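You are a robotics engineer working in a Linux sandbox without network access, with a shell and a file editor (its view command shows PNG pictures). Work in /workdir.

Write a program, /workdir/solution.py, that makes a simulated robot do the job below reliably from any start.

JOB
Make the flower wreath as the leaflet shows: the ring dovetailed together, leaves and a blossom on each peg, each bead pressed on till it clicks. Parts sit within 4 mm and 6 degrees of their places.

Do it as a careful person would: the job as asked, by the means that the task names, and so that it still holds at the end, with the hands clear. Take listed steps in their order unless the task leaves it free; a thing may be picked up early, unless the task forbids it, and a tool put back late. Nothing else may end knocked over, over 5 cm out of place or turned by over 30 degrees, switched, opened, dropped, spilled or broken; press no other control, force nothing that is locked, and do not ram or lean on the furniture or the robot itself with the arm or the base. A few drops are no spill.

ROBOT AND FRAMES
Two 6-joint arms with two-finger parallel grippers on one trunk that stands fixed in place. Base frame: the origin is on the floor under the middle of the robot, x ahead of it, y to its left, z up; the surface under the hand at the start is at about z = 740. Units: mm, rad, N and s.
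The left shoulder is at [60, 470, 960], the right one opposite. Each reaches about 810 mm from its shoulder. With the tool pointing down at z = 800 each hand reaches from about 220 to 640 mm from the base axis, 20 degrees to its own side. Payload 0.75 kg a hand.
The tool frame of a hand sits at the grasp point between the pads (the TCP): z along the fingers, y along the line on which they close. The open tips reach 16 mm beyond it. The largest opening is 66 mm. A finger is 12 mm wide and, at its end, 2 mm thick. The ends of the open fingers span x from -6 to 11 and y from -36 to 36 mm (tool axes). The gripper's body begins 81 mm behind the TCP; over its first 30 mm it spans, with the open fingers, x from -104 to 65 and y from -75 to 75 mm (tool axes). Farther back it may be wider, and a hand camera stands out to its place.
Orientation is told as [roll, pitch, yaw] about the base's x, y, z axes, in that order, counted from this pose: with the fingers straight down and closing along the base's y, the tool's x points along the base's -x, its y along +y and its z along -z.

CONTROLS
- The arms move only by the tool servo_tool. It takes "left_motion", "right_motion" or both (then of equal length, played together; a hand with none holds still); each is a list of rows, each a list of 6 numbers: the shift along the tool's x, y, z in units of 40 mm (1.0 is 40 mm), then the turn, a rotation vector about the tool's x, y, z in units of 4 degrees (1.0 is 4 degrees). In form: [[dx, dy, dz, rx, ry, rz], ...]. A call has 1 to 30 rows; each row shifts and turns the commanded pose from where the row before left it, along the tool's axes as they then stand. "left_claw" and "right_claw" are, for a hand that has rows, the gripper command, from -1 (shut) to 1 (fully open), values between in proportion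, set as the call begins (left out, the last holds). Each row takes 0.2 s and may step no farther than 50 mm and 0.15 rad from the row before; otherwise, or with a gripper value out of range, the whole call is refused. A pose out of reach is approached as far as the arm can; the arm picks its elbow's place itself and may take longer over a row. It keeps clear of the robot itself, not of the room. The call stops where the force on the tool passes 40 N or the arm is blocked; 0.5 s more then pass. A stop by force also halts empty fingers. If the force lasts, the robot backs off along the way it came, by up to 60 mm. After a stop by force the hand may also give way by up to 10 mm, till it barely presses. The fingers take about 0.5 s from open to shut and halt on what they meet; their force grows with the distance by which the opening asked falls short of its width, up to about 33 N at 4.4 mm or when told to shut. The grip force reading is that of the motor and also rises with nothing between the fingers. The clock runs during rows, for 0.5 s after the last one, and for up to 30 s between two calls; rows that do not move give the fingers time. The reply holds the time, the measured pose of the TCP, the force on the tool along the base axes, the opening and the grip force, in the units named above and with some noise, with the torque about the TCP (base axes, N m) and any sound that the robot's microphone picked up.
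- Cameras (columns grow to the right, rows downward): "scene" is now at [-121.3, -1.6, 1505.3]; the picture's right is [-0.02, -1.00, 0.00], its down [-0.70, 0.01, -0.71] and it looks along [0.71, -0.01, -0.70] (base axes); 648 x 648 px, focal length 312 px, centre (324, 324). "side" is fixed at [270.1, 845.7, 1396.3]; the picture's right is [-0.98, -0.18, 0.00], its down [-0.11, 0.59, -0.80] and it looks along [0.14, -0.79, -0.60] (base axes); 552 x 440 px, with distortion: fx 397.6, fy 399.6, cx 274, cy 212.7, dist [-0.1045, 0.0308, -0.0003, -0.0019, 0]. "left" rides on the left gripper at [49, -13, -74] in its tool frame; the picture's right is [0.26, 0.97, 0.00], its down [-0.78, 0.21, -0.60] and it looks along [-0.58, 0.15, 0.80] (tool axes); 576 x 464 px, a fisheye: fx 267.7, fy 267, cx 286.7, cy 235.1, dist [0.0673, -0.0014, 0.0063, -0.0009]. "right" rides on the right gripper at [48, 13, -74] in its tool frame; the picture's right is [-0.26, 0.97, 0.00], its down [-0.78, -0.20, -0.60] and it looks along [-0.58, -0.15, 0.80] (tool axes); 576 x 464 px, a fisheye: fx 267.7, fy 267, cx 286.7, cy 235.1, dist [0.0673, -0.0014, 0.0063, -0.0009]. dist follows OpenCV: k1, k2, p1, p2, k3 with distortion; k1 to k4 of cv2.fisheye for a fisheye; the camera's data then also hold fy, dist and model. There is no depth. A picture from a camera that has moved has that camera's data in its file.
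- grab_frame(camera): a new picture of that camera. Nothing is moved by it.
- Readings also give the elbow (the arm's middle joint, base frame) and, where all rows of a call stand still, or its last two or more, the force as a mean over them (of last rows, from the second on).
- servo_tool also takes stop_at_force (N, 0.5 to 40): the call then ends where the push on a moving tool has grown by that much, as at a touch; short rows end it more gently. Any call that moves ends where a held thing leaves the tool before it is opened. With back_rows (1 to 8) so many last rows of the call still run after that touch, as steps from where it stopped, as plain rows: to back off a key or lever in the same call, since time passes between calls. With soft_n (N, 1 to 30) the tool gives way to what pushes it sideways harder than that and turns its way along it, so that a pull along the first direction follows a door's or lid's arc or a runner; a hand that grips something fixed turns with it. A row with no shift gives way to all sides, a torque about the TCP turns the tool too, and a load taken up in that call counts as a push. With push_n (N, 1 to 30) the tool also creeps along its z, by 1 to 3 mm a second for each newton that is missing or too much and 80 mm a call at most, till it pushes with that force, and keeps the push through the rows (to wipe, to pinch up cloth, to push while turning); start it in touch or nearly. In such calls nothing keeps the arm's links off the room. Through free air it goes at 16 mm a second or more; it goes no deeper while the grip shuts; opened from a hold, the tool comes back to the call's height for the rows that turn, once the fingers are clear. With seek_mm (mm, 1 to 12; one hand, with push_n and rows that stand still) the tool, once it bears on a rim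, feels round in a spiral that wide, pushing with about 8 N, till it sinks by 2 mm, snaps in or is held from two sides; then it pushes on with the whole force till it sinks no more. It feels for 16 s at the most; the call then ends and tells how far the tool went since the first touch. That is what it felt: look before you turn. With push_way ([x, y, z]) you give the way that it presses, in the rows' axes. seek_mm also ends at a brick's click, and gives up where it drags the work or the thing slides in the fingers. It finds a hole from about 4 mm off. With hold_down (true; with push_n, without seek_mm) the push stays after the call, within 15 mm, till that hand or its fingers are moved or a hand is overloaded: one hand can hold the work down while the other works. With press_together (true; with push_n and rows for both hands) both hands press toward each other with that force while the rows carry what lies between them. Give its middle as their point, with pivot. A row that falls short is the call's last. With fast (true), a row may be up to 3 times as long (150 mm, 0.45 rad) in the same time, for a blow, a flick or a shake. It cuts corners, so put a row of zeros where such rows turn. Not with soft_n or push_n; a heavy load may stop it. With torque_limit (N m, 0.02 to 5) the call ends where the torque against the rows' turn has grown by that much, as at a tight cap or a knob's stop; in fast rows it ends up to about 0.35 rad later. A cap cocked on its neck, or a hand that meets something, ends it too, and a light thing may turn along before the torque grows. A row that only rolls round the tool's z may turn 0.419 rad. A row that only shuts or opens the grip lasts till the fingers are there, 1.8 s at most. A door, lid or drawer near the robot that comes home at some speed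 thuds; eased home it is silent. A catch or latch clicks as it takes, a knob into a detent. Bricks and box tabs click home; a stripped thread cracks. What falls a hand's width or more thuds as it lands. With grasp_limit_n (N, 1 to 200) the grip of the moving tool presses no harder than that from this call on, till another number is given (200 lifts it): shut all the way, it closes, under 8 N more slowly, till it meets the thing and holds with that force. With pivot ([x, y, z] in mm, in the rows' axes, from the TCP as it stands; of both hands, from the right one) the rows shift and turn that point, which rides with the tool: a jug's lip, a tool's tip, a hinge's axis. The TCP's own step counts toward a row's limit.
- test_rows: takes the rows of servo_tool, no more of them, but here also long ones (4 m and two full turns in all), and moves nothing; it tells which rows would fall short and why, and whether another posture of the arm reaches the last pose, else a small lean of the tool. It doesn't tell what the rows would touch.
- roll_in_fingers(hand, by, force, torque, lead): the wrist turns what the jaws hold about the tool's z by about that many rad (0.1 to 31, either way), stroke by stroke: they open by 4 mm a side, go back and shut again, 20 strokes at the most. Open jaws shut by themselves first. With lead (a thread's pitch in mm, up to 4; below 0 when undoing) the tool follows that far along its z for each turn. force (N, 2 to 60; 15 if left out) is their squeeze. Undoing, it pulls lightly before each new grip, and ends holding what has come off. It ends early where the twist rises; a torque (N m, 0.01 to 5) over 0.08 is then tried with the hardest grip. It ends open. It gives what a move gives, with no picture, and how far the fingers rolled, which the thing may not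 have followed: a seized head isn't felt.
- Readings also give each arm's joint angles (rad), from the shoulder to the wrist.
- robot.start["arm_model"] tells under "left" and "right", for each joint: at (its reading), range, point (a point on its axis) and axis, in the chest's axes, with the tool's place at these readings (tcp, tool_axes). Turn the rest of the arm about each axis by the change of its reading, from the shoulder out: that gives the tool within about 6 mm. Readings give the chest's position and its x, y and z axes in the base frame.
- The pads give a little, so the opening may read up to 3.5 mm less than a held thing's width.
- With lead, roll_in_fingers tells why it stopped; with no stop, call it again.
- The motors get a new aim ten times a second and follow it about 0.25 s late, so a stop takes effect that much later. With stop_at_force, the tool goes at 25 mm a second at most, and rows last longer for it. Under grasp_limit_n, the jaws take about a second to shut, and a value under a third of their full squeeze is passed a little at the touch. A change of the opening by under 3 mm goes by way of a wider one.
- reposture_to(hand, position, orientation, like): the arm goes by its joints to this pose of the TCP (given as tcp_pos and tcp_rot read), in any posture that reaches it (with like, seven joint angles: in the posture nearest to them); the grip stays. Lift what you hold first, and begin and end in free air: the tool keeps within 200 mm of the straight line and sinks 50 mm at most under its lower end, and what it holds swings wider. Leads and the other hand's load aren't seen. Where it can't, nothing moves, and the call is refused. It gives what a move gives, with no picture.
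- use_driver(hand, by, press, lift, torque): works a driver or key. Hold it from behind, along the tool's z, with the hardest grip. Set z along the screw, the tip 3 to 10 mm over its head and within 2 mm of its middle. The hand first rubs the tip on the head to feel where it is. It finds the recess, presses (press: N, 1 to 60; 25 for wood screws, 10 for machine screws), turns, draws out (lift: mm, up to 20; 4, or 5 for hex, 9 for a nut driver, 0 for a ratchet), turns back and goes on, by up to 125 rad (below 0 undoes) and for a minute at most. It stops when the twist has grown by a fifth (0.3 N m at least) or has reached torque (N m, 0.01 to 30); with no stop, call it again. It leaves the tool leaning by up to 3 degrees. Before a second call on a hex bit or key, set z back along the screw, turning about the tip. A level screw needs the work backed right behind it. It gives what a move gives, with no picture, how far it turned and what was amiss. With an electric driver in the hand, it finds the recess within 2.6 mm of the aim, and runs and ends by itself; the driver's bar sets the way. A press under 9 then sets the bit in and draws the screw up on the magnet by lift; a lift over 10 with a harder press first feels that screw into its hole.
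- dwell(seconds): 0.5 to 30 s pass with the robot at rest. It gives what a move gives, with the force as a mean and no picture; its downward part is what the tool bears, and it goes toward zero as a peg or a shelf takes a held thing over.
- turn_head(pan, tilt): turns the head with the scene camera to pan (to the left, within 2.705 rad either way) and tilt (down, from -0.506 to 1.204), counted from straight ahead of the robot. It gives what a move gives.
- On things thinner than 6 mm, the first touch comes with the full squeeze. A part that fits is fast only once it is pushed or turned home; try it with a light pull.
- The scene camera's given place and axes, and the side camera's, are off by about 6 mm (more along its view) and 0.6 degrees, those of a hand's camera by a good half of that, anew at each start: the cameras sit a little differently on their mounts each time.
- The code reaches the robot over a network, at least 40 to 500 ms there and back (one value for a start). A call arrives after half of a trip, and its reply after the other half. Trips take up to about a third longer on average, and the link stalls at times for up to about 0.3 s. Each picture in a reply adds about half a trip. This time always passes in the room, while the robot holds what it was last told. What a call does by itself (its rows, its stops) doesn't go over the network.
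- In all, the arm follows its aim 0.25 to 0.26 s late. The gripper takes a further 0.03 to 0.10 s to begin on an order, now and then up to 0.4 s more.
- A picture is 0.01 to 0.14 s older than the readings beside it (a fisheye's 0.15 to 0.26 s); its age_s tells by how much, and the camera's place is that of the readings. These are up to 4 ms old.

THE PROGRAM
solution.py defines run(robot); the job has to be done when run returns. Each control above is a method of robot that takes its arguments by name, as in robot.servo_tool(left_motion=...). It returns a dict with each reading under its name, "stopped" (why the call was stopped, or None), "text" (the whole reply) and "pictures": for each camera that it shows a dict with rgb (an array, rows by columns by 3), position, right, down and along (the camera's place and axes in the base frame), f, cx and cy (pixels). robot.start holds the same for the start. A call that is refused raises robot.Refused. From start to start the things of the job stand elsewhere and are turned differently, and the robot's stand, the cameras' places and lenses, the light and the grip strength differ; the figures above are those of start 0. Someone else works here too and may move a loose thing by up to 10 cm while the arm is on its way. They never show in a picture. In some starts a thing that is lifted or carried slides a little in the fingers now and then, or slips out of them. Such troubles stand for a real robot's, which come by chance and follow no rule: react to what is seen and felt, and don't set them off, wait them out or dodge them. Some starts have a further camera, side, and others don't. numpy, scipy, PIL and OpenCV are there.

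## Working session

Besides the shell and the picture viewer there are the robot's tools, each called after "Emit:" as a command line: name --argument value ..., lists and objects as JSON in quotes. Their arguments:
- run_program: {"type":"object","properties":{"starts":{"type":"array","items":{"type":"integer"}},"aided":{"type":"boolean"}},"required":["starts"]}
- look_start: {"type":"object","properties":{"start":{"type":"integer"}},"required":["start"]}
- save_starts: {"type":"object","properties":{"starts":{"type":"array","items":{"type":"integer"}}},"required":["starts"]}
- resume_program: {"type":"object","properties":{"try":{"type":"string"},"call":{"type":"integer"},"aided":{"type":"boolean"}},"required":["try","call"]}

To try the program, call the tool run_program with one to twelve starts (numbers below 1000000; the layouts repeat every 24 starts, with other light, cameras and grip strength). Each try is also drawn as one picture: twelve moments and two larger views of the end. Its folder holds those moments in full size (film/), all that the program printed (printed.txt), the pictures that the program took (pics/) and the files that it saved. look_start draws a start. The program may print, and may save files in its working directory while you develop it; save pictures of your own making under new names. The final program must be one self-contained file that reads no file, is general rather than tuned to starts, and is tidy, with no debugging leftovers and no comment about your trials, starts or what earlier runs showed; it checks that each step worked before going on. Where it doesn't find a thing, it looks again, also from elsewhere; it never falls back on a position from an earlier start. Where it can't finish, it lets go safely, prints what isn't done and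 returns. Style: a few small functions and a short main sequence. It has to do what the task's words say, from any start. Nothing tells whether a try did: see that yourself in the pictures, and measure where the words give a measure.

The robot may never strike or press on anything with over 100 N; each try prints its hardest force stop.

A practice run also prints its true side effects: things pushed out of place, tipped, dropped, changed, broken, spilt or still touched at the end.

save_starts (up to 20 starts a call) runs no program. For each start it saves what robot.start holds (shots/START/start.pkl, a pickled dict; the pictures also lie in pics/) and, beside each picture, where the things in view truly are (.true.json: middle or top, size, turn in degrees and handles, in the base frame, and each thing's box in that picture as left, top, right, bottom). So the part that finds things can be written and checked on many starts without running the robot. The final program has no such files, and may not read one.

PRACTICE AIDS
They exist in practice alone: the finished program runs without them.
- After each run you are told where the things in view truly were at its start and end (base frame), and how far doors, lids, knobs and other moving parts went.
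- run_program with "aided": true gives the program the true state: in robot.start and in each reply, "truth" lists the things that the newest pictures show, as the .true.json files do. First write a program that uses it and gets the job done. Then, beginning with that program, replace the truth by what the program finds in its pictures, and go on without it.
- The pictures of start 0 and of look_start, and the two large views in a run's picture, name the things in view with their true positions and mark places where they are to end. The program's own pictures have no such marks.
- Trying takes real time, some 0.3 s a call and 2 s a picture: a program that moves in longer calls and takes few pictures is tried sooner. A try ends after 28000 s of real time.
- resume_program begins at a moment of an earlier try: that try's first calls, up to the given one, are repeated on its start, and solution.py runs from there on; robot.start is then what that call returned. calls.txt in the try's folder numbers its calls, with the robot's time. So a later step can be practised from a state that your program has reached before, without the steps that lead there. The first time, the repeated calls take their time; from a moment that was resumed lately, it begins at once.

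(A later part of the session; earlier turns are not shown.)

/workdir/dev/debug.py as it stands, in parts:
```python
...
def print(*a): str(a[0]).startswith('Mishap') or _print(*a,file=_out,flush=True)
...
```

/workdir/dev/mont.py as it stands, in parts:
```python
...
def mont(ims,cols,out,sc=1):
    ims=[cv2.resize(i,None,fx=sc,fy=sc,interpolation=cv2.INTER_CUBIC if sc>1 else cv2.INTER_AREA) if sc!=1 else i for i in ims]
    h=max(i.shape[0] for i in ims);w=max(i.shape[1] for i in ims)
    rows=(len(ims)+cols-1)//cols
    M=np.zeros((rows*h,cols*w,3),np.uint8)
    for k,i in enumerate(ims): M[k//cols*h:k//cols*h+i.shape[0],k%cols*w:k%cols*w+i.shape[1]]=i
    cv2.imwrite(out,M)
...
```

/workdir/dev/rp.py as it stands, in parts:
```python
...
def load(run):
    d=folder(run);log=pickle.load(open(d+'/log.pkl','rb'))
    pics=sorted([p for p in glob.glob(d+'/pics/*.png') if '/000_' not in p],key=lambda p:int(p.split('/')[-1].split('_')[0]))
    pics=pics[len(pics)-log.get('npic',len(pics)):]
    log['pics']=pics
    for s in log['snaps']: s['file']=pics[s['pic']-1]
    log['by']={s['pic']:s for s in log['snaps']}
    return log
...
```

Emit:
run_program --starts '[105,106,107,108,109,110,111,112,113,114,115,116]'

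```text
start 105: the program ran to its end; ended at 1339 s after 767 calls; force stops 0; side effects: none; picture: runs/030_start105/film.png
truly, at the start (base frame, mm): bow segment middle [367.0, -4.0, 756.0], turned -91.0 degrees; ring segment middle [606.0, 173.0, 765.0], turned 54.0 degrees; leaf spray middle [608.0, -212.0, 762.0], turned -88.0 degrees; felt blossom middle [547.0, -409.0, 763.0], turned -65.0 degrees; ring segment middle [506.0, 508.0, 760.0], turned 66.0 degrees; leaf spray middle [528.0, -215.0, 762.0], turned -88.0 degrees; felt blossom middle [599.0, -326.0, 763.0], turned -42.0 degrees; ring segment middle [673.0, 405.0, 762.0], turned 70.0 degrees; leaf spray middle [448.0, -218.0, 762.0], turned -88.0 degrees; felt blossom middle [493.0, -330.0, 763.0], turned -19.0 degrees; ring segment middle [530.0, 6.0, 758.0], turned 101.0 degrees; leaf spray middle [368.0, -222.0, 762.0], turned -88.0 degrees; felt blossom middle [445.0, -412.0, 763.0], turned 4.0 degrees; ring segment middle [368.0, 159.0, 765.0], turned 56.0 degrees; leaf spray middle [400.0, 366.0, 762.0], turned 0.0 degrees; felt blossom middle [387.0, -334.0, 763.0], turned 27.0 degrees
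truly, at the end (base frame, mm): bow segment middle [511.0, 82.0, 756.0], turned -39.0 degrees; ring segment middle [417.0, 91.0, 758.0], turned 21.0 degrees; leaf spray middle [540.0, -9.0, 755.0], turned -99.0 degrees; felt blossom middle [539.0, -9.0, 760.0], turned 117.0 degrees; ring segment middle [358.0, 22.0, 758.0], turned 81.0 degrees; leaf spray middle [386.0, -70.0, 755.0], turned 141.0 degrees; felt blossom middle [352.0, 21.0, 760.0], turned 9.0 degrees; ring segment middle [477.0, -80.0, 758.0], turned -158.0 degrees; leaf spray middle [353.0, 20.0, 755.0], turned 78.0 degrees; felt blossom middle [385.0, -69.0, 760.0], turned 68.0 degrees; ring segment middle [388.0, -64.0, 758.0], turned 140.0 degrees; leaf spray middle [481.0, -84.0, 755.0], turned 22.0 degrees; felt blossom middle [481.0, -86.0, 760.0], turned -158.0 degrees; ring segment middle [535.0, -11.0, 758.0], turned -99.0 degrees; leaf spray middle [414.0, 96.0, 755.0], turned -159.0 degrees; felt blossom middle [415.0, 94.0, 760.0], turned -123.0 degrees
Mishap: the segment does not show where it was.

start 106: the program ran to its end; ended at 1666 s after 902 calls; force stops 0; side effects: none; picture: runs/030_start106/film.png
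truly, at the start (base frame, mm): bow segment middle [468.0, -12.0, 756.0], turned -43.0 degrees; ring segment middle [616.0, 152.0, 764.0], turned -79.0 degrees; leaf spray middle [617.0, -213.0, 762.0], turned -91.0 degrees; felt blossom middle [545.0, -406.0, 763.0], turned -68.0 degrees; ring segment middle [565.0, 278.0, 765.0], turned 0.0 degrees; leaf spray middle [537.0, -211.0, 762.0], turned -91.0 degrees; felt blossom middle [601.0, -326.0, 763.0], turned -45.0 degrees; ring segment middle [565.0, 358.0, 765.0], turned 0.0 degrees; leaf spray middle [457.0, -210.0, 762.0], turned -91.0 degrees; felt blossom middle [495.0, -324.0, 763.0], turned -22.0 degrees; ring segment middle [498.0, 138.0, 762.0], turned 162.0 degrees; leaf spray middle [377.0, -209.0, 762.0], turned -91.0 degrees; felt blossom middle [443.0, -403.0, 763.0], turned 1.0 degrees; ring segment middle [370.0, 241.0, 765.0], turned 90.0 degrees; leaf spray middle [400.0, 366.0, 762.0], turned 0.0 degrees; felt blossom middle [389.0, -322.0, 763.0], turned 24.0 degrees
truly, at the end (base frame, mm): bow segment middle [499.0, -93.0, 756.0], turned -152.0 degrees; ring segment middle [544.0, -9.0, 758.0], turned -92.0 degrees; leaf spray middle [409.0, 79.0, 755.0], turned -150.0 degrees; felt blossom middle [403.0, -87.0, 760.0], turned 149.0 degrees; ring segment middle [414.0, 77.0, 758.0], turned 29.0 degrees; leaf spray middle [549.0, -7.0, 755.0], turned -95.0 degrees; felt blossom middle [506.0, 78.0, 760.0], turned -104.0 degrees; ring segment middle [364.0, 0.0, 758.0], turned 87.0 degrees; leaf spray middle [359.0, -1.0, 755.0], turned 87.0 degrees; felt blossom middle [411.0, 79.0, 760.0], turned -115.0 degrees; ring segment middle [504.0, 72.0, 758.0], turned -32.0 degrees; leaf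 spray middle [404.0, -85.0, 755.0], turned -31.0 degrees; felt blossom middle [360.0, -3.0, 760.0], turned -129.0 degrees; ring segment middle [404.0, -80.0, 758.0], turned 149.0 degrees; leaf spray middle [505.0, 78.0, 755.0], turned 147.0 degrees; felt blossom middle [547.0, -5.0, 760.0], turned 53.0 degrees
Mishap: the right arm stopped: stopped in row 9 (right hand): the held thing left the tool; the commanded pose is now the measured one.
Mishap: the right arm does not reach.

start 107: the program ran to its end; ended at 1497 s after 848 calls; force stops 0; side effects: none; picture: runs/030_start107/film.png
truly, at the start (base frame, mm): bow segment middle [403.0, 1.0, 756.0], turned -96.0 degrees; ring segment middle [546.0, 17.0, 758.0], turned 37.0 degrees; leaf spray middle [598.0, -223.0, 762.0], turned -88.0 degrees; felt blossom middle [536.0, -419.0, 763.0], turned -65.0 degrees; ring segment middle [693.0, 303.0, 760.0], turned -118.0 degrees; leaf spray middle [518.0, -225.0, 762.0], turned -88.0 degrees; felt blossom middle [588.0, -337.0, 763.0], turned -42.0 degrees; ring segment middle [577.0, 303.0, 765.0], turned 90.0 degrees; leaf spray middle [438.0, -228.0, 762.0], turned -88.0 degrees; felt blossom middle [482.0, -340.0, 763.0], turned -19.0 degrees; ring segment middle [409.0, 198.0, 765.0], turned 0.0 degrees; leaf spray middle [358.0, -231.0, 762.0], turned -88.0 degrees; felt blossom middle [434.0, -421.0, 763.0], turned 4.0 degrees; ring segment middle [418.0, 294.0, 765.0], turned -170.0 degrees; leaf spray middle [400.0, 366.0, 762.0], turned 0.0 degrees; felt blossom middle [376.0, -344.0, 763.0], turned 27.0 degrees
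truly, at the end (base frame, mm): bow segment middle [538.0, 50.0, 756.0], turned -59.0 degrees; ring segment middle [449.0, -89.0, 758.0], turned -180.0 degrees; leaf spray middle [535.0, -44.0, 755.0], turned -118.0 degrees; felt blossom middle [536.0, -45.0, 760.0], turned -117.0 degrees; ring segment middle [529.0, -44.0, 758.0], turned -119.0 degrees; leaf spray middle [368.0, 49.0, 755.0], turned -120.0 degrees; felt blossom middle [366.0, 49.0, 760.0], turned 61.0 degrees; ring segment middle [452.0, 92.0, 758.0], turned 0.0 degrees; leaf spray middle [369.0, -48.0, 755.0], turned 120.0 degrees; felt blossom middle [370.0, -49.0, 760.0], turned -167.0 degrees; ring segment middle [372.0, -42.0, 758.0], turned 121.0 degrees; leaf spray middle [452.0, -93.0, 755.0], turned 0.0 degrees; felt blossom middle [452.0, -95.0, 760.0], turned -179.0 degrees; ring segment middle [373.0, 48.0, 758.0], turned 60.0 degrees; leaf spray middle [450.0, 96.0, 755.0], turned 180.0 degrees; felt blossom middle [451.0, 96.0, 760.0], turned -144.0 degrees
Mishap: the right arm stopped: stopped in row 4 (right hand): the held thing left the tool; the commanded pose is now the measured one.

start 108: the program ran to its end; ended at 1385 s after 766 calls; force stops 0; side effects: none; picture: runs/030_start108/film.png
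truly, at the start (base frame, mm): bow segment middle [550.0, -9.0, 756.0], turned 6.0 degrees; ring segment middle [569.0, 148.0, 764.0], turned 116.0 degrees; leaf spray middle [558.0, -248.0, 762.0], turned -90.0 degrees; felt blossom middle [488.0, -442.0, 763.0], turned -67.0 degrees; ring segment middle [515.0, 278.0, 765.0], turned 0.0 degrees; leaf spray middle [478.0, -247.0, 762.0], turned -90.0 degrees; felt blossom middle [543.0, -361.0, 763.0], turned -44.0 degrees; ring segment middle [591.0, 497.0, 761.0], turned -116.0 degrees; leaf spray middle [398.0, -247.0, 762.0], turned -90.0 degrees; felt blossom middle [438.0, -360.0, 763.0], turned -21.0 degrees; ring segment middle [373.0, 498.0, 755.0], turned -176.0 degrees; leaf spray middle [318.0, -246.0, 762.0], turned -90.0 degrees; felt blossom middle [387.0, -440.0, 763.0], turned 2.0 degrees; ring segment middle [410.0, 79.0, 758.0], turned -122.0 degrees; leaf spray middle [350.0, 366.0, 762.0], turned 0.0 degrees; felt blossom middle [331.0, -360.0, 763.0], turned 25.0 degrees
truly, at the end (base frame, mm): bow segment middle [348.0, 91.0, 756.0], turned 32.0 degrees; ring segment middle [443.0, -73.0, 758.0], turned -148.0 degrees; leaf spray middle [448.0, -76.0, 755.0], turned -148.0 degrees; felt blossom middle [302.0, -1.0, 760.0], turned 164.0 degrees; ring segment middle [442.0, 84.0, 758.0], turned -28.0 degrees; leaf spray middle [353.0, -80.0, 755.0], turned -28.0 degrees; felt blossom middle [353.0, -78.0, 760.0], turned 8.0 degrees; ring segment middle [353.0, -74.0, 758.0], turned 152.0 degrees; leaf spray middle [302.0, 1.0, 755.0], turned 92.0 degrees; felt blossom middle [448.0, -78.0, 760.0], turned -149.0 degrees; ring segment middle [307.0, 4.0, 758.0], turned 92.0 degrees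; leaf spray middle [492.0, 9.0, 755.0], turned 92.0 degrees; felt blossom middle [494.0, 8.0, 760.0], turned -88.0 degrees; ring segment middle [488.0, 6.0, 758.0], turned -89.0 degrees; leaf spray middle [443.0, 89.0, 755.0], turned 152.0 degrees; felt blossom middle [440.0, 89.0, 760.0], turned 116.0 degrees

start 109: the program ran to its end; ended at 1289 s after 728 calls; force stops 0; side effects: none; picture: runs/030_start109/film.png
truly, at the start (base frame, mm): bow segment middle [550.0, -76.0, 756.0], turned -17.0 degrees; ring segment middle [565.0, 198.0, 765.0], turned 0.0 degrees; leaf spray middle [604.0, -213.0, 762.0], turned -90.0 degrees; felt blossom middle [537.0, -407.0, 763.0], turned -67.0 degrees; ring segment middle [389.0, 43.0, 758.0], turned 122.0 degrees; leaf spray middle [524.0, -213.0, 762.0], turned -90.0 degrees; felt blossom middle [591.0, -326.0, 763.0], turned -44.0 degrees; ring segment middle [642.0, 347.0, 765.0], turned -89.0 degrees; leaf spray middle [445.0, -214.0, 762.0], turned -90.0 degrees; felt blossom middle [486.0, -327.0, 763.0], turned -21.0 degrees; ring segment middle [544.0, 354.0, 765.0], turned 92.0 degrees; leaf spray middle [365.0, -214.0, 762.0], turned -90.0 degrees; felt blossom middle [436.0, -407.0, 763.0], turned 2.0 degrees; ring segment middle [409.0, 278.0, 765.0], turned 0.0 degrees; leaf spray middle [400.0, 366.0, 762.0], turned 0.0 degrees; felt blossom middle [379.0, -327.0, 763.0], turned 25.0 degrees
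truly, at the end (base frame, mm): bow segment middle [511.0, 77.0, 756.0], turned -38.0 degrees; ring segment middle [358.0, 16.0, 758.0], turned 82.0 degrees; leaf spray middle [541.0, -13.0, 755.0], turned -99.0 degrees; felt blossom middle [543.0, -13.0, 760.0], turned -98.0 degrees; ring segment middle [389.0, -70.0, 758.0], turned 141.0 degrees; leaf spray middle [482.0, -88.0, 755.0], turned -156.0 degrees; felt blossom middle [351.0, 14.0, 760.0], turned 81.0 degrees; ring segment middle [536.0, -14.0, 758.0], turned -98.0 degrees; leaf spray middle [353.0, 14.0, 755.0], turned 81.0 degrees; felt blossom middle [386.0, -74.0, 760.0], turned 69.0 degrees; ring segment middle [416.0, 85.0, 758.0], turned 22.0 degrees; leaf spray middle [388.0, -75.0, 755.0], turned -39.0 degrees; felt blossom middle [482.0, -89.0, 760.0], turned -157.0 degrees; ring segment middle [478.0, -85.0, 758.0], turned -158.0 degrees; leaf spray middle [412.0, 88.0, 755.0], turned -158.0 degrees; felt blossom middle [413.0, 89.0, 760.0], turned -122.0 degrees
Mishap: the right arm stopped: stopped in row 30 (right hand): the held thing left the tool; the commanded pose is now the measured one.

start 110: the program ran to its end; ended at 1282 s after 743 calls; force stops 0; side effects: none; picture: runs/030_start110/film.png
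truly, at the start (base frame, mm): bow segment middle [544.0, -95.0, 756.0], turned -112.0 degrees; ring segment middle [353.0, -97.0, 758.0], turned 20.0 degrees; leaf spray middle [605.0, -300.0, 762.0], turned -90.0 degrees; felt blossom middle [537.0, -494.0, 763.0], turned -67.0 degrees; ring segment middle [387.0, 72.0, 765.0], turned 3.0 degrees; leaf spray middle [525.0, -300.0, 762.0], turned -90.0 degrees; felt blossom middle [591.0, -414.0, 763.0], turned -44.0 degrees; ring segment middle [690.0, 249.0, 755.0], turned -83.0 degrees; leaf spray middle [445.0, -300.0, 762.0], turned -90.0 degrees; felt blossom middle [486.0, -413.0, 763.0], turned -21.0 degrees; ring segment middle [534.0, 47.0, 763.0], turned -151.0 degrees; leaf spray middle [365.0, -300.0, 762.0], turned -90.0 degrees; felt blossom middle [435.0, -493.0, 763.0], turned 2.0 degrees; ring segment middle [478.0, 412.0, 761.0], turned -81.0 degrees; leaf spray middle [400.0, 266.0, 762.0], turned 0.0 degrees; felt blossom middle [379.0, -413.0, 763.0], turned 25.0 degrees
truly, at the end (base frame, mm): bow segment middle [550.0, -106.0, 756.0], turned -102.0 degrees; ring segment middle [479.0, -169.0, 758.0], turned -163.0 degrees; leaf spray middle [483.0, -172.0, 755.0], turned -162.0 degrees; felt blossom middle [481.0, -172.0, 760.0], turned 53.0 degrees; ring segment middle [427.0, 5.0, 758.0], turned 18.0 degrees; leaf spray middle [389.0, -152.0, 755.0], turned -42.0 degrees; felt blossom middle [422.0, 10.0, 760.0], turned 18.0 degrees; ring segment middle [390.0, -147.0, 758.0], turned 138.0 degrees; leaf spray middle [360.0, -62.0, 755.0], turned 78.0 degrees; felt blossom middle [361.0, -63.0, 760.0], turned -138.0 degrees; ring segment middle [515.0, -16.0, 758.0], turned -42.0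 degrees; leaf spray middle [423.0, 9.0, 755.0], turned 18.0 degrees; felt blossom middle [389.0, -150.0, 760.0], turned -7.0 degrees; ring segment middle [365.0, -60.0, 758.0], turned 78.0 degrees; leaf spray middle [516.0, -11.0, 755.0], turned 141.0 degrees; felt blossom middle [516.0, -13.0, 760.0], turned 177.0 degrees

start 111: the program ran to its end; ended at 1397 s after 746 calls; force stops 0; side effects: none; picture: runs/030_start111/film.png
truly, at the start (base frame, mm): bow segment middle [503.0, 5.0, 756.0], turned 179.0 degrees; ring segment middle [704.0, 253.0, 755.0], turned 75.0 degrees; leaf spray middle [614.0, -317.0, 762.0], turned -92.0 degrees; felt blossom middle [538.0, -509.0, 763.0], turned -69.0 degrees; ring segment middle [565.0, 178.0, 765.0], turned 0.0 degrees; leaf spray middle [534.0, -314.0, 762.0], turned -92.0 degrees; felt blossom middle [596.0, -430.0, 763.0], turned -46.0 degrees; ring segment middle [526.0, 424.0, 755.0], turned -172.0 degrees; leaf spray middle [454.0, -311.0, 762.0], turned -92.0 degrees; felt blossom middle [490.0, -426.0, 763.0], turned -23.0 degrees; ring segment middle [409.0, 98.0, 765.0], turned 0.0 degrees; leaf spray middle [374.0, -308.0, 762.0], turned -92.0 degrees; felt blossom middle [437.0, -503.0, 763.0], turned 0.0 degrees; ring segment middle [409.0, 178.0, 765.0], turned 0.0 degrees; leaf spray middle [400.0, 266.0, 762.0], turned 0.0 degrees; felt blossom middle [384.0, -421.0, 763.0], turned 23.0 degrees
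truly, at the end (base frame, mm): bow segment middle [549.0, -102.0, 756.0], turned -100.0 degrees; ring segment middle [479.0, -168.0, 758.0], turned -160.0 degrees; leaf spray middle [390.0, -155.0, 755.0], turned -42.0 degrees; felt blossom middle [482.0, -171.0, 760.0], turned 55.0 degrees; ring segment middle [513.0, -15.0, 758.0], turned -41.0 degrees; leaf spray middle [483.0, -172.0, 755.0], turned 20.0 degrees; felt blossom middle [420.0, 10.0, 760.0], turned 19.0 degrees; ring segment middle [425.0, 4.0, 758.0], turned 19.0 degrees; leaf spray middle [359.0, -65.0, 755.0], turned -100.0 degrees; felt blossom middle [357.0, -65.0, 760.0], turned 80.0 degrees; ring segment middle [391.0, -149.0, 758.0], turned 139.0 degrees; leaf spray middle [421.0, 8.0, 755.0], turned 19.0 degrees; felt blossom middle [389.0, -153.0, 760.0], turned -5.0 degrees; ring segment middle [364.0, -63.0, 758.0], turned 80.0 degrees; leaf spray middle [514.0, -10.0, 755.0], turned 139.0 degrees; felt blossom middle [514.0, -11.0, 760.0], turned 175.0 degrees

start 112: the program ran to its end; ended at 1412 s after 828 calls; force stops 0; side effects: none; picture: runs/030_start112/film.png
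truly, at the start (base frame, mm): bow segment middle [468.0, -30.0, 756.0], turned -67.0 degrees; ring segment middle [597.0, 205.0, 765.0], turned -1.0 degrees; leaf spray middle [632.0, -215.0, 762.0], turned -90.0 degrees; felt blossom middle [563.0, -409.0, 763.0], turned -67.0 degrees; ring segment middle [598.0, 285.0, 765.0], turned -1.0 degrees; leaf spray middle [552.0, -215.0, 762.0], turned -90.0 degrees; felt blossom middle [618.0, -328.0, 763.0], turned -44.0 degrees; ring segment middle [619.0, 66.0, 758.0], turned 166.0 degrees; leaf spray middle [472.0, -214.0, 762.0], turned -90.0 degrees; felt blossom middle [512.0, -328.0, 763.0], turned -21.0 degrees; ring segment middle [407.0, 185.0, 765.0], turned -77.0 degrees; leaf spray middle [392.0, -214.0, 762.0], turned -90.0 degrees; felt blossom middle [461.0, -407.0, 763.0], turned 2.0 degrees; ring segment middle [442.0, 287.0, 765.0], turned -1.0 degrees; leaf spray middle [434.0, 375.0, 762.0], turned -1.0 degrees; felt blossom middle [406.0, -328.0, 763.0], turned 25.0 degrees
truly, at the end (base frame, mm): bow segment middle [569.0, 56.0, 756.0], turned -60.0 degrees; ring segment middle [481.0, -82.0, 758.0], turned -179.0 degrees; leaf spray middle [565.0, -38.0, 755.0], turned -120.0 degrees; felt blossom middle [567.0, -39.0, 760.0], turned -120.0 degrees; ring segment middle [559.0, -38.0, 758.0], turned -120.0 degrees; leaf spray middle [399.0, -41.0, 755.0], turned -57.0 degrees; felt blossom middle [396.0, 56.0, 760.0], turned 61.0 degrees; ring segment middle [403.0, 55.0, 758.0], turned 60.0 degrees; leaf spray middle [398.0, 54.0, 755.0], turned -120.0 degrees; felt blossom middle [400.0, -40.0, 760.0], turned -23.0 degrees; ring segment middle [483.0, 99.0, 758.0], turned 1.0 degrees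; leaf spray middle [483.0, -87.0, 755.0], turned 2.0 degrees; felt blossom middle [483.0, -88.0, 760.0], turned -179.0 degrees; ring segment middle [402.0, -36.0, 758.0], turned 121.0 degrees; leaf spray middle [481.0, 104.0, 755.0], turned -179.0 degrees; felt blossom middle [482.0, 105.0, 760.0], turned -70.0 degrees

start 113: the program ran to its end; ended at 1509 s after 937 calls; force stops 0; side effects: none; picture: runs/030_start113/film.png
truly, at the start (base frame, mm): bow segment middle [470.0, -65.0, 756.0], turned 32.0 degrees; ring segment middle [517.0, 87.0, 758.0], turned 120.0 degrees; leaf spray middle [603.0, -244.0, 762.0], turned -87.0 degrees; felt blossom middle [544.0, -441.0, 763.0], turned -64.0 degrees; ring segment middle [700.0, 354.0, 755.0], turned -80.0 degrees; leaf spray middle [523.0, -248.0, 762.0], turned -87.0 degrees; felt blossom middle [595.0, -358.0, 763.0], turned -41.0 degrees; ring segment middle [460.0, 490.0, 755.0], turned 1.0 degrees; leaf spray middle [443.0, -251.0, 762.0], turned -87.0 degrees; felt blossom middle [489.0, -362.0, 763.0], turned -18.0 degrees; ring segment middle [412.0, 123.0, 763.0], turned -88.0 degrees; leaf spray middle [363.0, -255.0, 762.0], turned -87.0 degrees; felt blossom middle [442.0, -444.0, 763.0], turned 5.0 degrees; ring segment middle [409.0, 278.0, 765.0], turned 0.0 degrees; leaf spray middle [400.0, 366.0, 762.0], turned 0.0 degrees; felt blossom middle [383.0, -367.0, 763.0], turned 28.0 degrees
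truly, at the end (base frame, mm): bow segment middle [519.0, -89.0, 756.0], turned -143.0 degrees; ring segment middle [423.0, -90.0, 758.0], turned 157.0 degrees; leaf spray middle [403.0, 68.0, 755.0], turned -143.0 degrees; felt blossom middle [422.0, -94.0, 760.0], turned 13.0 degrees; ring segment middle [498.0, 74.0, 758.0], turned -23.0 degrees; leaf spray middle [423.0, -95.0, 755.0], turned 157.0 degrees; felt blossom middle [500.0, 81.0, 760.0], turned -92.0 degrees; ring segment middle [407.0, 66.0, 758.0], turned 37.0 degrees; leaf spray middle [365.0, -19.0, 755.0], turned 98.0 degrees; felt blossom middle [400.0, 67.0, 760.0], turned 109.0 degrees; ring segment middle [551.0, 2.0, 758.0], turned -83.0 degrees; leaf spray middle [555.0, 4.0, 755.0], turned 94.0 degrees; felt blossom middle [367.0, -18.0, 760.0], turned -46.0 degrees; ring segment middle [370.0, -17.0, 758.0], turned 98.0 degrees; leaf spray middle [498.0, 80.0, 755.0], turned 160.0 degrees; felt blossom middle [557.0, 4.0, 760.0], turned -79.0 degrees
Mishap: the segment lies otherwise than planned.

start 114: the program ran to its end; ended at 1379 s after 817 calls; force stops 0; side effects: none; picture: runs/030_start114/film.png
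truly, at the start (base frame, mm): bow segment middle [658.0, -105.0, 756.0], turned -88.0 degrees; ring segment middle [616.0, 189.0, 765.0], turned 130.0 degrees; leaf spray middle [664.0, -277.0, 762.0], turned -93.0 degrees; felt blossom middle [585.0, -467.0, 763.0], turned -70.0 degrees; ring segment middle [427.0, -56.0, 758.0], turned -29.0 degrees; leaf spray middle [585.0, -272.0, 762.0], turned -93.0 degrees; felt blossom middle [644.0, -389.0, 763.0], turned -47.0 degrees; ring segment middle [630.0, 56.0, 758.0], turned 165.0 degrees; leaf spray middle [505.0, -267.0, 762.0], turned -93.0 degrees; felt blossom middle [539.0, -383.0, 763.0], turned -24.0 degrees; ring segment middle [483.0, 110.0, 765.0], turned 126.0 degrees; leaf spray middle [425.0, -262.0, 762.0], turned -93.0 degrees; felt blossom middle [483.0, -459.0, 763.0], turned -1.0 degrees; ring segment middle [437.0, 464.0, 755.0], turned -142.0 degrees; leaf spray middle [450.0, 316.0, 762.0], turned 0.0 degrees; felt blossom middle [432.0, -376.0, 763.0], turned 22.0 degrees
truly, at the end (base frame, mm): bow segment middle [605.0, -34.0, 756.0], turned -90.0 degrees; ring segment middle [459.0, -109.0, 758.0], turned 150.0 degrees; leaf spray middle [457.0, 51.0, 755.0], turned -150.0 degrees; felt blossom middle [554.0, -111.0, 760.0], turned -6.0 degrees; ring segment middle [549.0, -111.0, 758.0], turned -150.0 degrees; leaf spray middle [554.0, -113.0, 755.0], turned -150.0 degrees; felt blossom middle [457.0, 53.0, 760.0], turned 28.0 degrees; ring segment middle [553.0, 45.0, 758.0], turned -30.0 degrees; leaf spray middle [411.0, -31.0, 755.0], turned -90.0 degrees; felt blossom middle [412.0, -31.0, 760.0], turned -55.0 degrees; ring segment middle [462.0, 48.0, 758.0], turned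 29.0 degrees; leaf spray middle [459.0, -114.0, 755.0], turned -29.0 degrees; felt blossom middle [457.0, -116.0, 760.0], turned 151.0 degrees; ring segment middle [415.0, -29.0, 758.0], turned 90.0 degrees; leaf spray middle [553.0, 50.0, 755.0], turned 150.0 degrees; felt blossom middle [555.0, 49.0, 760.0], turned -102.0 degrees

start 115: the program ran to its end; ended at 1733 s after 954 calls; force stops 1, the hardest at 40 N; side effects: none; picture: runs/030_start115/film.png
truly, at the start (base frame, mm): bow segment middle [444.0, -27.0, 756.0], turned 5.0 degrees; ring segment middle [725.0, 324.0, 761.0], turned 94.0 degrees; leaf spray middle [635.0, -288.0, 762.0], turned -89.0 degrees; felt blossom middle [569.0, -483.0, 763.0], turned -66.0 degrees; ring segment middle [634.0, 184.0, 765.0], turned 11.0 degrees; leaf spray middle [555.0, -289.0, 762.0], turned -89.0 degrees; felt blossom middle [623.0, -402.0, 763.0], turned -43.0 degrees; ring segment middle [615.0, 308.0, 765.0], turned 0.0 degrees; leaf spray middle [475.0, -290.0, 762.0], turned -89.0 degrees; felt blossom middle [517.0, -403.0, 763.0], turned -20.0 degrees; ring segment middle [590.0, 77.0, 762.0], turned -147.0 degrees; leaf spray middle [395.0, -291.0, 762.0], turned -89.0 degrees; felt blossom middle [468.0, -484.0, 763.0], turned 3.0 degrees; ring segment middle [450.0, 219.0, 765.0], turned 175.0 degrees; leaf spray middle [450.0, 316.0, 762.0], turned 0.0 degrees; felt blossom middle [411.0, -405.0, 763.0], turned 26.0 degrees
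truly, at the end (base frame, mm): bow segment middle [604.0, -32.0, 756.0], turned -90.0 degrees; ring segment middle [457.0, -107.0, 758.0], turned 150.0 degrees; leaf spray middle [456.0, 51.0, 755.0], turned -150.0 degrees; felt blossom middle [551.0, -112.0, 760.0], turned 66.0 degrees; ring segment middle [551.0, 46.0, 758.0], turned -29.0 degrees; leaf spray middle [456.0, -112.0, 755.0], turned 150.0 degrees; felt blossom middle [456.0, 52.0, 760.0], turned 30.0 degrees; ring segment middle [548.0, -109.0, 758.0], turned -150.0 degrees; leaf spray middle [408.0, -31.0, 755.0], turned 90.0 degrees; felt blossom middle [409.0, -32.0, 760.0], turned 162.0 degrees; ring segment middle [461.0, 48.0, 758.0], turned 29.0 degrees; leaf spray middle [552.0, -112.0, 755.0], turned 30.0 degrees; felt blossom middle [455.0, -114.0, 760.0], turned 151.0 degrees; ring segment middle [413.0, -28.0, 758.0], turned 90.0 degrees; leaf spray middle [552.0, 51.0, 755.0], turned 151.0 degrees; felt blossom middle [553.0, 51.0, 760.0], turned -101.0 degrees
Mishap: the left arm stopped: stopped in row 1 (left hand): the force on the tool passed its limit at 40 N (the readings are from after the stop); the commanded pose is now the measured one.

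start 116: the program ran to its end; ended at 1504 s after 849 calls; force stops 0; side effects: none; picture: runs/030_start116/film.png
truly, at the start (base frame, mm): bow segment middle [596.0, -40.0, 756.0], turned 179.0 degrees; ring segment middle [627.0, 488.0, 760.0], turned 3.0 degrees; leaf spray middle [585.0, -223.0, 762.0], turned -87.0 degrees; felt blossom middle [528.0, -421.0, 763.0], turned -64.0 degrees; ring segment middle [688.0, 297.0, 755.0], turned -82.0 degrees; leaf spray middle [506.0, -227.0, 762.0], turned -87.0 degrees; felt blossom middle [578.0, -337.0, 763.0], turned -41.0 degrees; ring segment middle [437.0, 525.0, 755.0], turned -76.0 degrees; leaf spray middle [426.0, -232.0, 762.0], turned -87.0 degrees; felt blossom middle [472.0, -342.0, 763.0], turned -18.0 degrees; ring segment middle [464.0, 4.0, 758.0], turned 127.0 degrees; leaf spray middle [346.0, -236.0, 762.0], turned -87.0 degrees; felt blossom middle [426.0, -425.0, 763.0], turned 5.0 degrees; ring segment middle [320.0, 132.0, 763.0], turned 80.0 degrees; leaf spray middle [400.0, 366.0, 762.0], turned 0.0 degrees; felt blossom middle [366.0, -348.0, 763.0], turned 28.0 degrees
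truly, at the end (base frame, mm): bow segment middle [535.0, 57.0, 756.0], turned -58.0 degrees; ring segment middle [371.0, 49.0, 758.0], turned 62.0 degrees; leaf spray middle [452.0, -89.0, 755.0], turned -176.0 degrees; felt blossom middle [530.0, -39.0, 760.0], turned 98.0 degrees; ring segment middle [449.0, -85.0, 758.0], turned -177.0 degrees; leaf spray middle [369.0, -46.0, 755.0], turned -59.0 degrees; felt blossom middle [363.0, 50.0, 760.0], turned 62.0 degrees; ring segment middle [371.0, -41.0, 758.0], turned 121.0 degrees; leaf spray middle [366.0, 49.0, 755.0], turned 62.0 degrees; felt blossom middle [370.0, -45.0, 760.0], turned -94.0 degrees; ring segment middle [527.0, -39.0, 758.0], turned -118.0 degrees; leaf spray middle [532.0, -38.0, 755.0], turned 62.0 degrees; felt blossom middle [452.0, -92.0, 760.0], turned -176.0 degrees; ring segment middle [449.0, 96.0, 758.0], turned 2.0 degrees; leaf spray middle [445.0, 100.0, 755.0], turned -177.0 degrees; felt blossom middle [447.0, 99.0, 760.0], turned -142.0 degrees
Mishap: the right arm stopped: stopped in row 8 (right hand): the held thing left the tool; the commanded pose is now the measured one.
Mishap: the segment does not show where it was.
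Mishap: the bead lies otherwise than planned.
Mishap: the bead lies otherwise than planned.
```

```bash
cd /workdir; ls runs/030_start105 runs/030_start105/film; cat dev/endfit.py; ls runs/030_start105/pics | tail -n 4; cat dev/mont.py
```

```text
runs/030_start105:
calls.txt
film
film.png
pics
printed.txt
solution.py

runs/030_start105/film:
00_0s.png
01_37s.png
02_89s.png
03_156s.png
04_224s.png
05_325s.png
06_460s.png
07_640s.png
08_830s.png
09_1022s.png
10_1200s.png
11_1339s.png
import sys; sys.path.insert(0,'/workdir/dev')
from rp import *
for d in sorted(sum([glob.glob('/workdir/runs/%03d_start*/log.pkl'%int(r)) for r in sys.argv[1:]],[])):
    run=d.split('/')[-2].replace('_start','_');log=load(run);s=log['snaps'][-1];w=restore(s['post']);ring=w.ring()
    if len(w.wreath)<21: continue
    B=flat(ring[0].T,MAT)
    dev=[norm((inv(B@round_ring(k*pi/3))@t.T)[:2,3]) for (kind,k),t in w.wreath.items() if kind!='bead']
    P=np.array([ring[k].at[:2] for k in range(6)])@(1,1j);c=P.mean();rot=((P-c)*np.exp(-1j*np.arange(6)*pi/3)).mean()
    yaws=[np.degrees(np.angle(np.exp(1j*(yaw_of(ring[k].T)-k*pi/3))/rot)) for k in range(6)]
    tr=s['truth'];bow=[a for a in tr if 'bow' in a['name']];seg=[a for a in tr if 'ring seg' in a['name']]
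    key=[k for k in bow[0] if 'turn' in k or 'yaw' in k][0]
    ty=np.mean([(bow[0][key]-a[key]+30)%60-30 for a in seg])
    print(run,'vs bow max %.1f'%max(dev),'R %.1f'%abs(rot),'fit max %.1f'%abs(P-c-95*rot/abs(rot)*np.exp(1j*np.arange(6)*pi/3)).max(),'yaws',np.round(yaws,1),'true bow yaw %.1f'%ty)
print(bow[0])
813_left.json
813_left.png
816_left.json
816_left.png
import sys,cv2,numpy as np
def mont(ims,cols,out,sc=1):
    ims=[cv2.resize(i,None,fx=sc,fy=sc,interpolation=cv2.INTER_CUBIC if sc>1 else cv2.INTER_AREA) if sc!=1 else i for i in ims]
    h=max(i.shape[0] for i in ims);w=max(i.shape[1] for i in ims)
    rows=(len(ims)+cols-1)//cols
    M=np.zeros((rows*h,cols*w,3),np.uint8)
    for k,i in enumerate(ims): M[k//cols*h:k//cols*h+i.shape[0],k%cols*w:k%cols*w+i.shape[1]]=i
    cv2.imwrite(out,M)
if __name__=='__main__':
    cols=int(sys.argv[1]);sc=float(sys.argv[2]);ims=[]
    for f in sys.argv[3:]:
        i=cv2.imread(f); cv2.putText(i,f.split('/')[-1][:-4],(5,20),0,.6,(0,255,255),2); ims.append(i)
    mont(ims,cols,'/workdir/tmp/m.png',sc)
```

```bash
cd /workdir; cat > dev/ends30.txt <<'EOF'
105 511 82 -39  417 91 21 540 -9 -99 539 -9 117  358 22 81 386 -70 141 352 21 9  477 -80 -158 353 20 78 385 -69 68  388 -64 140 481 -84 22 481 -86 -158  535 -11 -99 414 96 -159 415 94 -123
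106 499 -93 -152  544 -9 -92 409 79 -150 403 -87 149  414 77 29 549 -7 -95 506 78 -104  364 0 87 359 -1 87 411 79 -115  504 72 -32 404 -85 -31 360 -3 -129  404 -80 149 505 78 147 547 -5 53
107 538 50 -59  449 -89 -180 535 -44 -118 536 -45 -117  529 -44 -119 368 49 -120 366 49 61  452 92 0 369 -48 120 370 -49 -167  372 -42 121 452 -93 0 452 -95 -179  373 48 60 450 96 180 451 96 -144
108 348 91 32  443 -73 -148 448 -76 -148 302 -1 164  442 84 -28 353 -80 -28 353 -78 8  353 -74 152 302 1 92 448 -78 -149  307 4 92 492 9 92 494 8 -88  488 6 -89 443 89 152 440 89 116
109 511 77 -38  358 16 82 541 -13 -99 543 -13 -98  389 -70 141 482 -88 -156 351 14 81  536 -14 -98 353 14 81 386 -74 69  416 85 22 388 -75 -39 482 -89 -157  478 -85 -158 412 88 -158 413 89 -122
110 550 -106 -102  479 -169 -163 483 -172 -162 481 -172 53  427 5 18 389 -152 -42 422 10 18  390 -147 138 360 -62 78 361 -63 -138  515 -16 -42 423 9 18 389 -150 -7  365 -60 78 516 -11 141 516 -13 177
111 549 -102 -100  479 -168 -160 390 -155 -42 482 -171 55  513 -15 -41 483 -172 20 420 10 19  425 4 19 359 -65 -100 357 -65 80  391 -149 139 421 8 19 389 -153 -5  364 -63 80 514 -10 139 514 -11 175
112 569 56 -60  481 -82 -179 565 -38 -120 567 -39 -120  559 -38 -120 399 -41 -57 396 56 61  403 55 60 398 54 -120 400 -40 -23  483 99 1 483 -87 2 483 -88 -179  402 -36 121 481 104 -179 482 105 -70
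113 519 -89 -143  423 -90 157 403 68 -143 422 -94 13  498 74 -23 423 -95 157 500 81 -92  407 66 37 365 -19 98 400 67 109  551 2 -83 555 4 94 367 -18 -46  370 -17 98 498 80 160 557 4 -79
114 605 -34 -90  459 -109 150 457 51 -150 554 -111 -6  549 -111 -150 554 -113 -150 457 53 28  553 45 -30 411 -31 -90 412 -31 -55  462 48 29 459 -114 -29 457 -116 151  415 -29 90 553 50 150 555 49 -102
115 604 -32 -90  457 -107 150 456 51 -150 551 -112 66  551 46 -29 456 -112 150 456 52 30  548 -109 -150 408 -31 90 409 -32 162  461 48 29 552 -112 30 455 -114 151  413 -28 90 552 51 151 553 51 -101
116 535 57 -58  371 49 62 452 -89 -176 530 -39 98  449 -85 -177 369 -46 -59 363 50 62  371 -41 121 366 49 62 370 -45 -94  527 -39 -118 532 -38 62 452 -92 -176  449 96 2 445 100 -177 447 99 -142
EOF
cat > dev/ends.py <<'EOF'
import sys,numpy as np
rows=[np.array(l.split(),float) for f in sys.argv[1:] for l in open(f)];E=lambda d:np.exp(1j*np.radians(d));D=[]
for r in rows:
    a=r[1:].reshape(16,3);p=a[:,0]+1j*a[:,1];y=a[:,2];out=E(y+90)
    # box middles to the parts' own origins
    p[0]-=out[0]*(4.1-3.0j);p[1::3]-=out[1::3]*(-4.5-2.9j);p[3::3]-=out[3::3]*1.6
    hub=p[0]-95*out[0];k=np.round(np.degrees(np.angle((p-hub)/out[0]))/60)
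    dev=abs(p-hub-95*out[0]*E(60*k));per=np.r_[360,[360,180,72]*5];turn=abs((y-y[0]-60*k+per/2)%per-per/2)
    ok=all(sorted(k[j::3]%6)==[1,2,3,4,5] for j in(1,2,3))
    peg={kk%6:(pp,o) for kk,pp,o in zip(k[1::3],p[1::3],out[1::3])}
    rel=[(pp-peg[kk%6][0])/peg[kk%6][1] for j in (2,3) for kk,pp in zip(k[j::3],p[j::3])]
    c=np.mean([peg[1][0]+peg[4][0],peg[2][0]+peg[5][0]])/2
    D.append([np.mean(rel[:5]),np.mean(rel[5:]),(p[0]+peg[3][0]-2*c)/out[0]])
    print(int(r[0]),'all pegs filled',ok,'from the bow: max %.1f mm %.0f deg;'%(dev.max(),turn.max()),'from own peg %.1f mm'%np.abs(rel).max())
print(np.mean(D,0).round(2))
EOF
python3 dev/ends.py dev/ends30.txt; cat > dev/lastpics.py <<'EOF'
import sys,glob,cv2,numpy as np,json
from mont import mont
ims=[]
for d in sorted(glob.glob('/workdir/runs/%03d_*'%int(sys.argv[1]))):
    P=sorted(glob.glob(d+'/pics/*_left.png'),key=lambda p:int(p.split('/')[-1].split('_')[0]))[-3:]
    p=max(P,key=lambda p:json.load(open(p[:-3]+'json'))['position'][2]);i=cv2.imread(p)[:400,30:546]
    cv2.putText(i,d[-3:],(5,25),0,.9,(0,255,255),2);ims.append(i)
mont(ims,4,'/workdir/tmp/m.png',.9)
EOF
python3 dev/lastpics.py 30
```

```text
105 all pegs filled True from the bow: max 3.1 mm 3 deg; from own peg 2.3 mm
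106 all pegs filled True from the bow: max 2.3 mm 3 deg; from own peg 1.7 mm
107 all pegs filled True from the bow: max 1.5 mm 2 deg; from own peg 1.4 mm
108 all pegs filled True from the bow: max 1.8 mm 1 deg; from own peg 1.5 mm
109 all pegs filled True from the bow: max 1.8 mm 2 deg; from own peg 1.8 mm
110 all pegs filled True from the bow: max 2.0 mm 3 deg; from own peg 1.0 mm
111 all pegs filled True from the bow: max 2.0 mm 2 deg; from own peg 1.4 mm
112 all pegs filled True from the bow: max 3.0 mm 3 deg; from own peg 1.3 mm
113 all pegs filled True from the bow: max 3.1 mm 4 deg; from own peg 2.2 mm
114 all pegs filled True from the bow: max 1.9 mm 2 deg; from own peg 1.5 mm
115 all pegs filled True from the bow: max 3.0 mm 1 deg; from own peg 1.5 mm
116 all pegs filled True from the bow: max 3.1 mm 2 deg; from own peg 1.4 mm
[0.21-0.41j 0.39-0.43j 0.37-0.01j]
```

View /workdir/tmp/m.png

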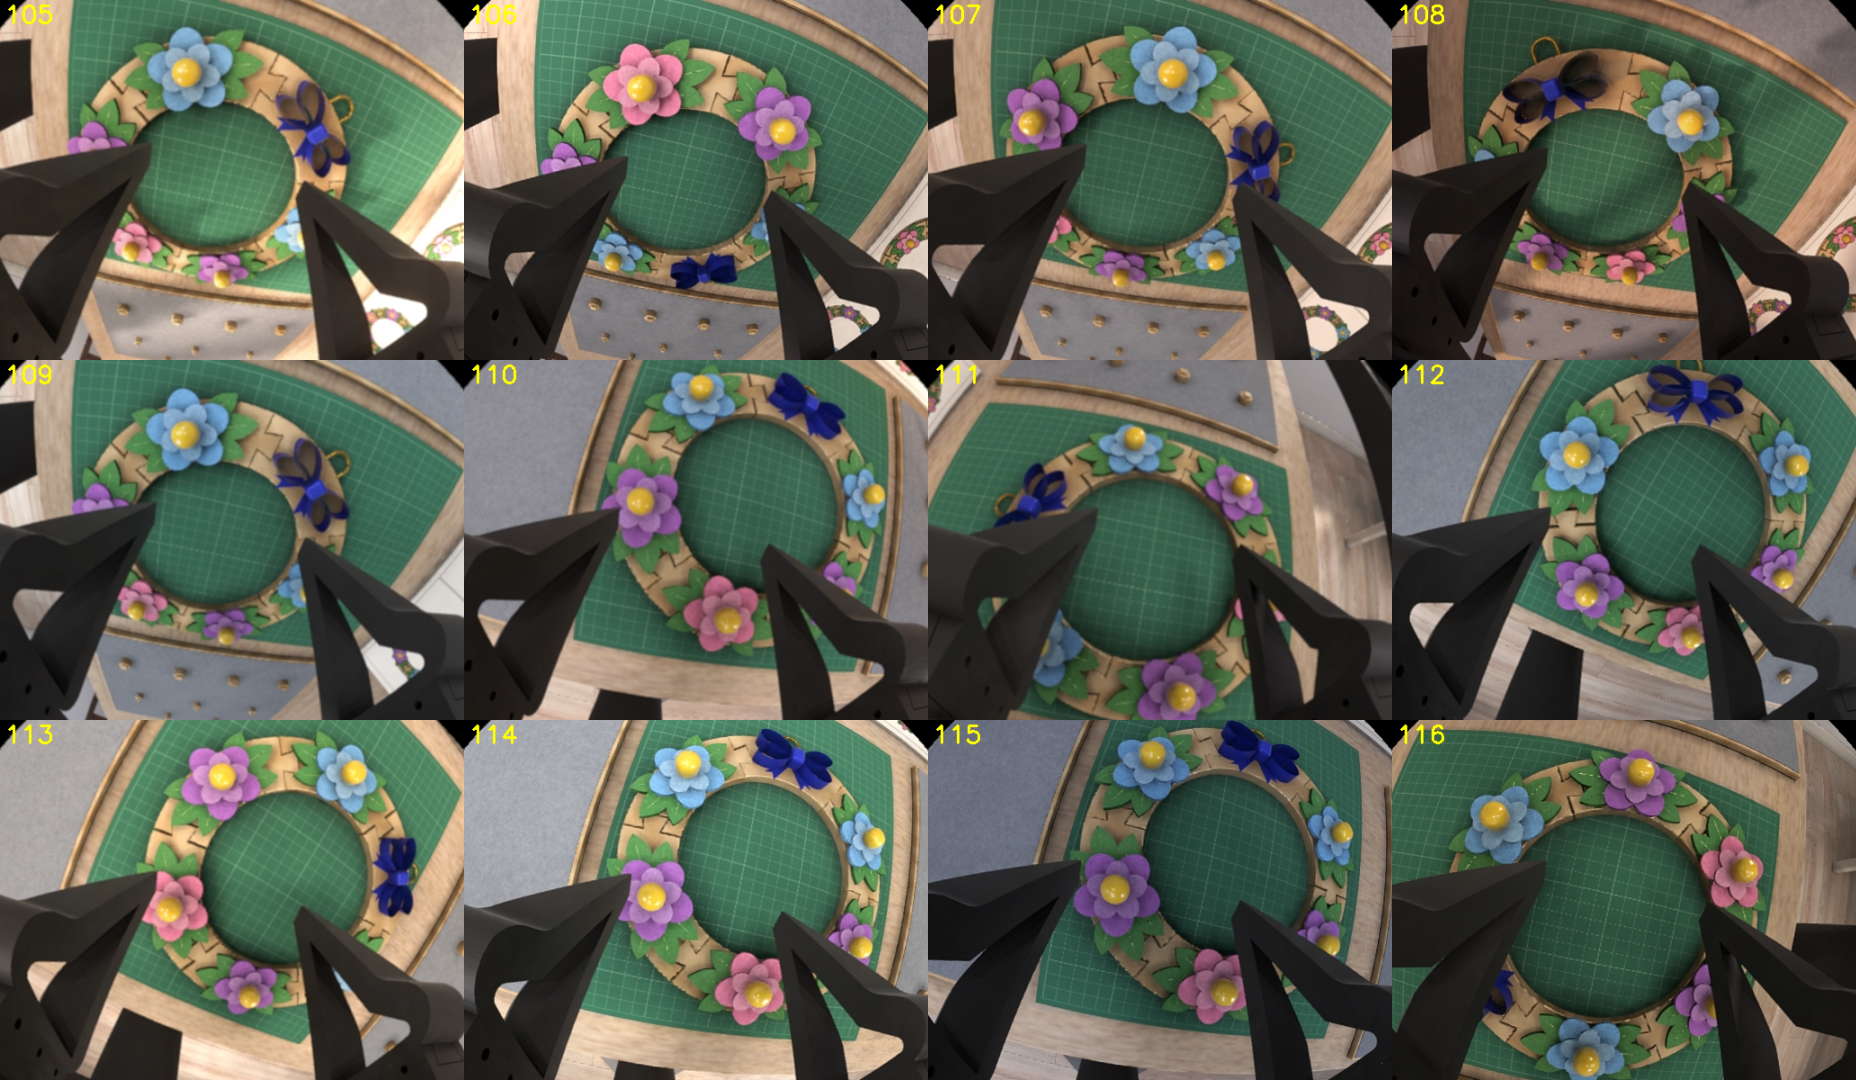

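```bash
cd /workdir; cat > dev/lastfilm.py <<'EOF'
import sys,glob,cv2,numpy as np
from mont import mont
ims=[]
for d in sorted(glob.glob('/workdir/runs/%03d_*'%int(sys.argv[1]))):
    i=cv2.imread(sorted(glob.glob(d+'/film/*.png'))[-1]);b,g,r=np.float32(i).transpose(2,0,1)
    m=np.uint8((g>1.25*r)&(g>1.05*b)&(g>40));n,_,st,c=cv2.connectedComponentsWithStats(cv2.dilate(m,np.ones((9,9))));k=1+st[1:,-1].argmax();x,y,w,h=st[k,:4]
    j=cv2.resize(i[y:y+h,x:x+w],None,fx=460/w,fy=460/w,interpolation=cv2.INTER_CUBIC);cv2.putText(j,d[-3:],(5,25),0,.9,(0,255,255),2);ims.append(j)
print(i.shape);mont(ims,4,'/workdir/tmp/m.png')
EOF
python3 dev/lastfilm.py 30
```

```text
(400, 640, 3)
```

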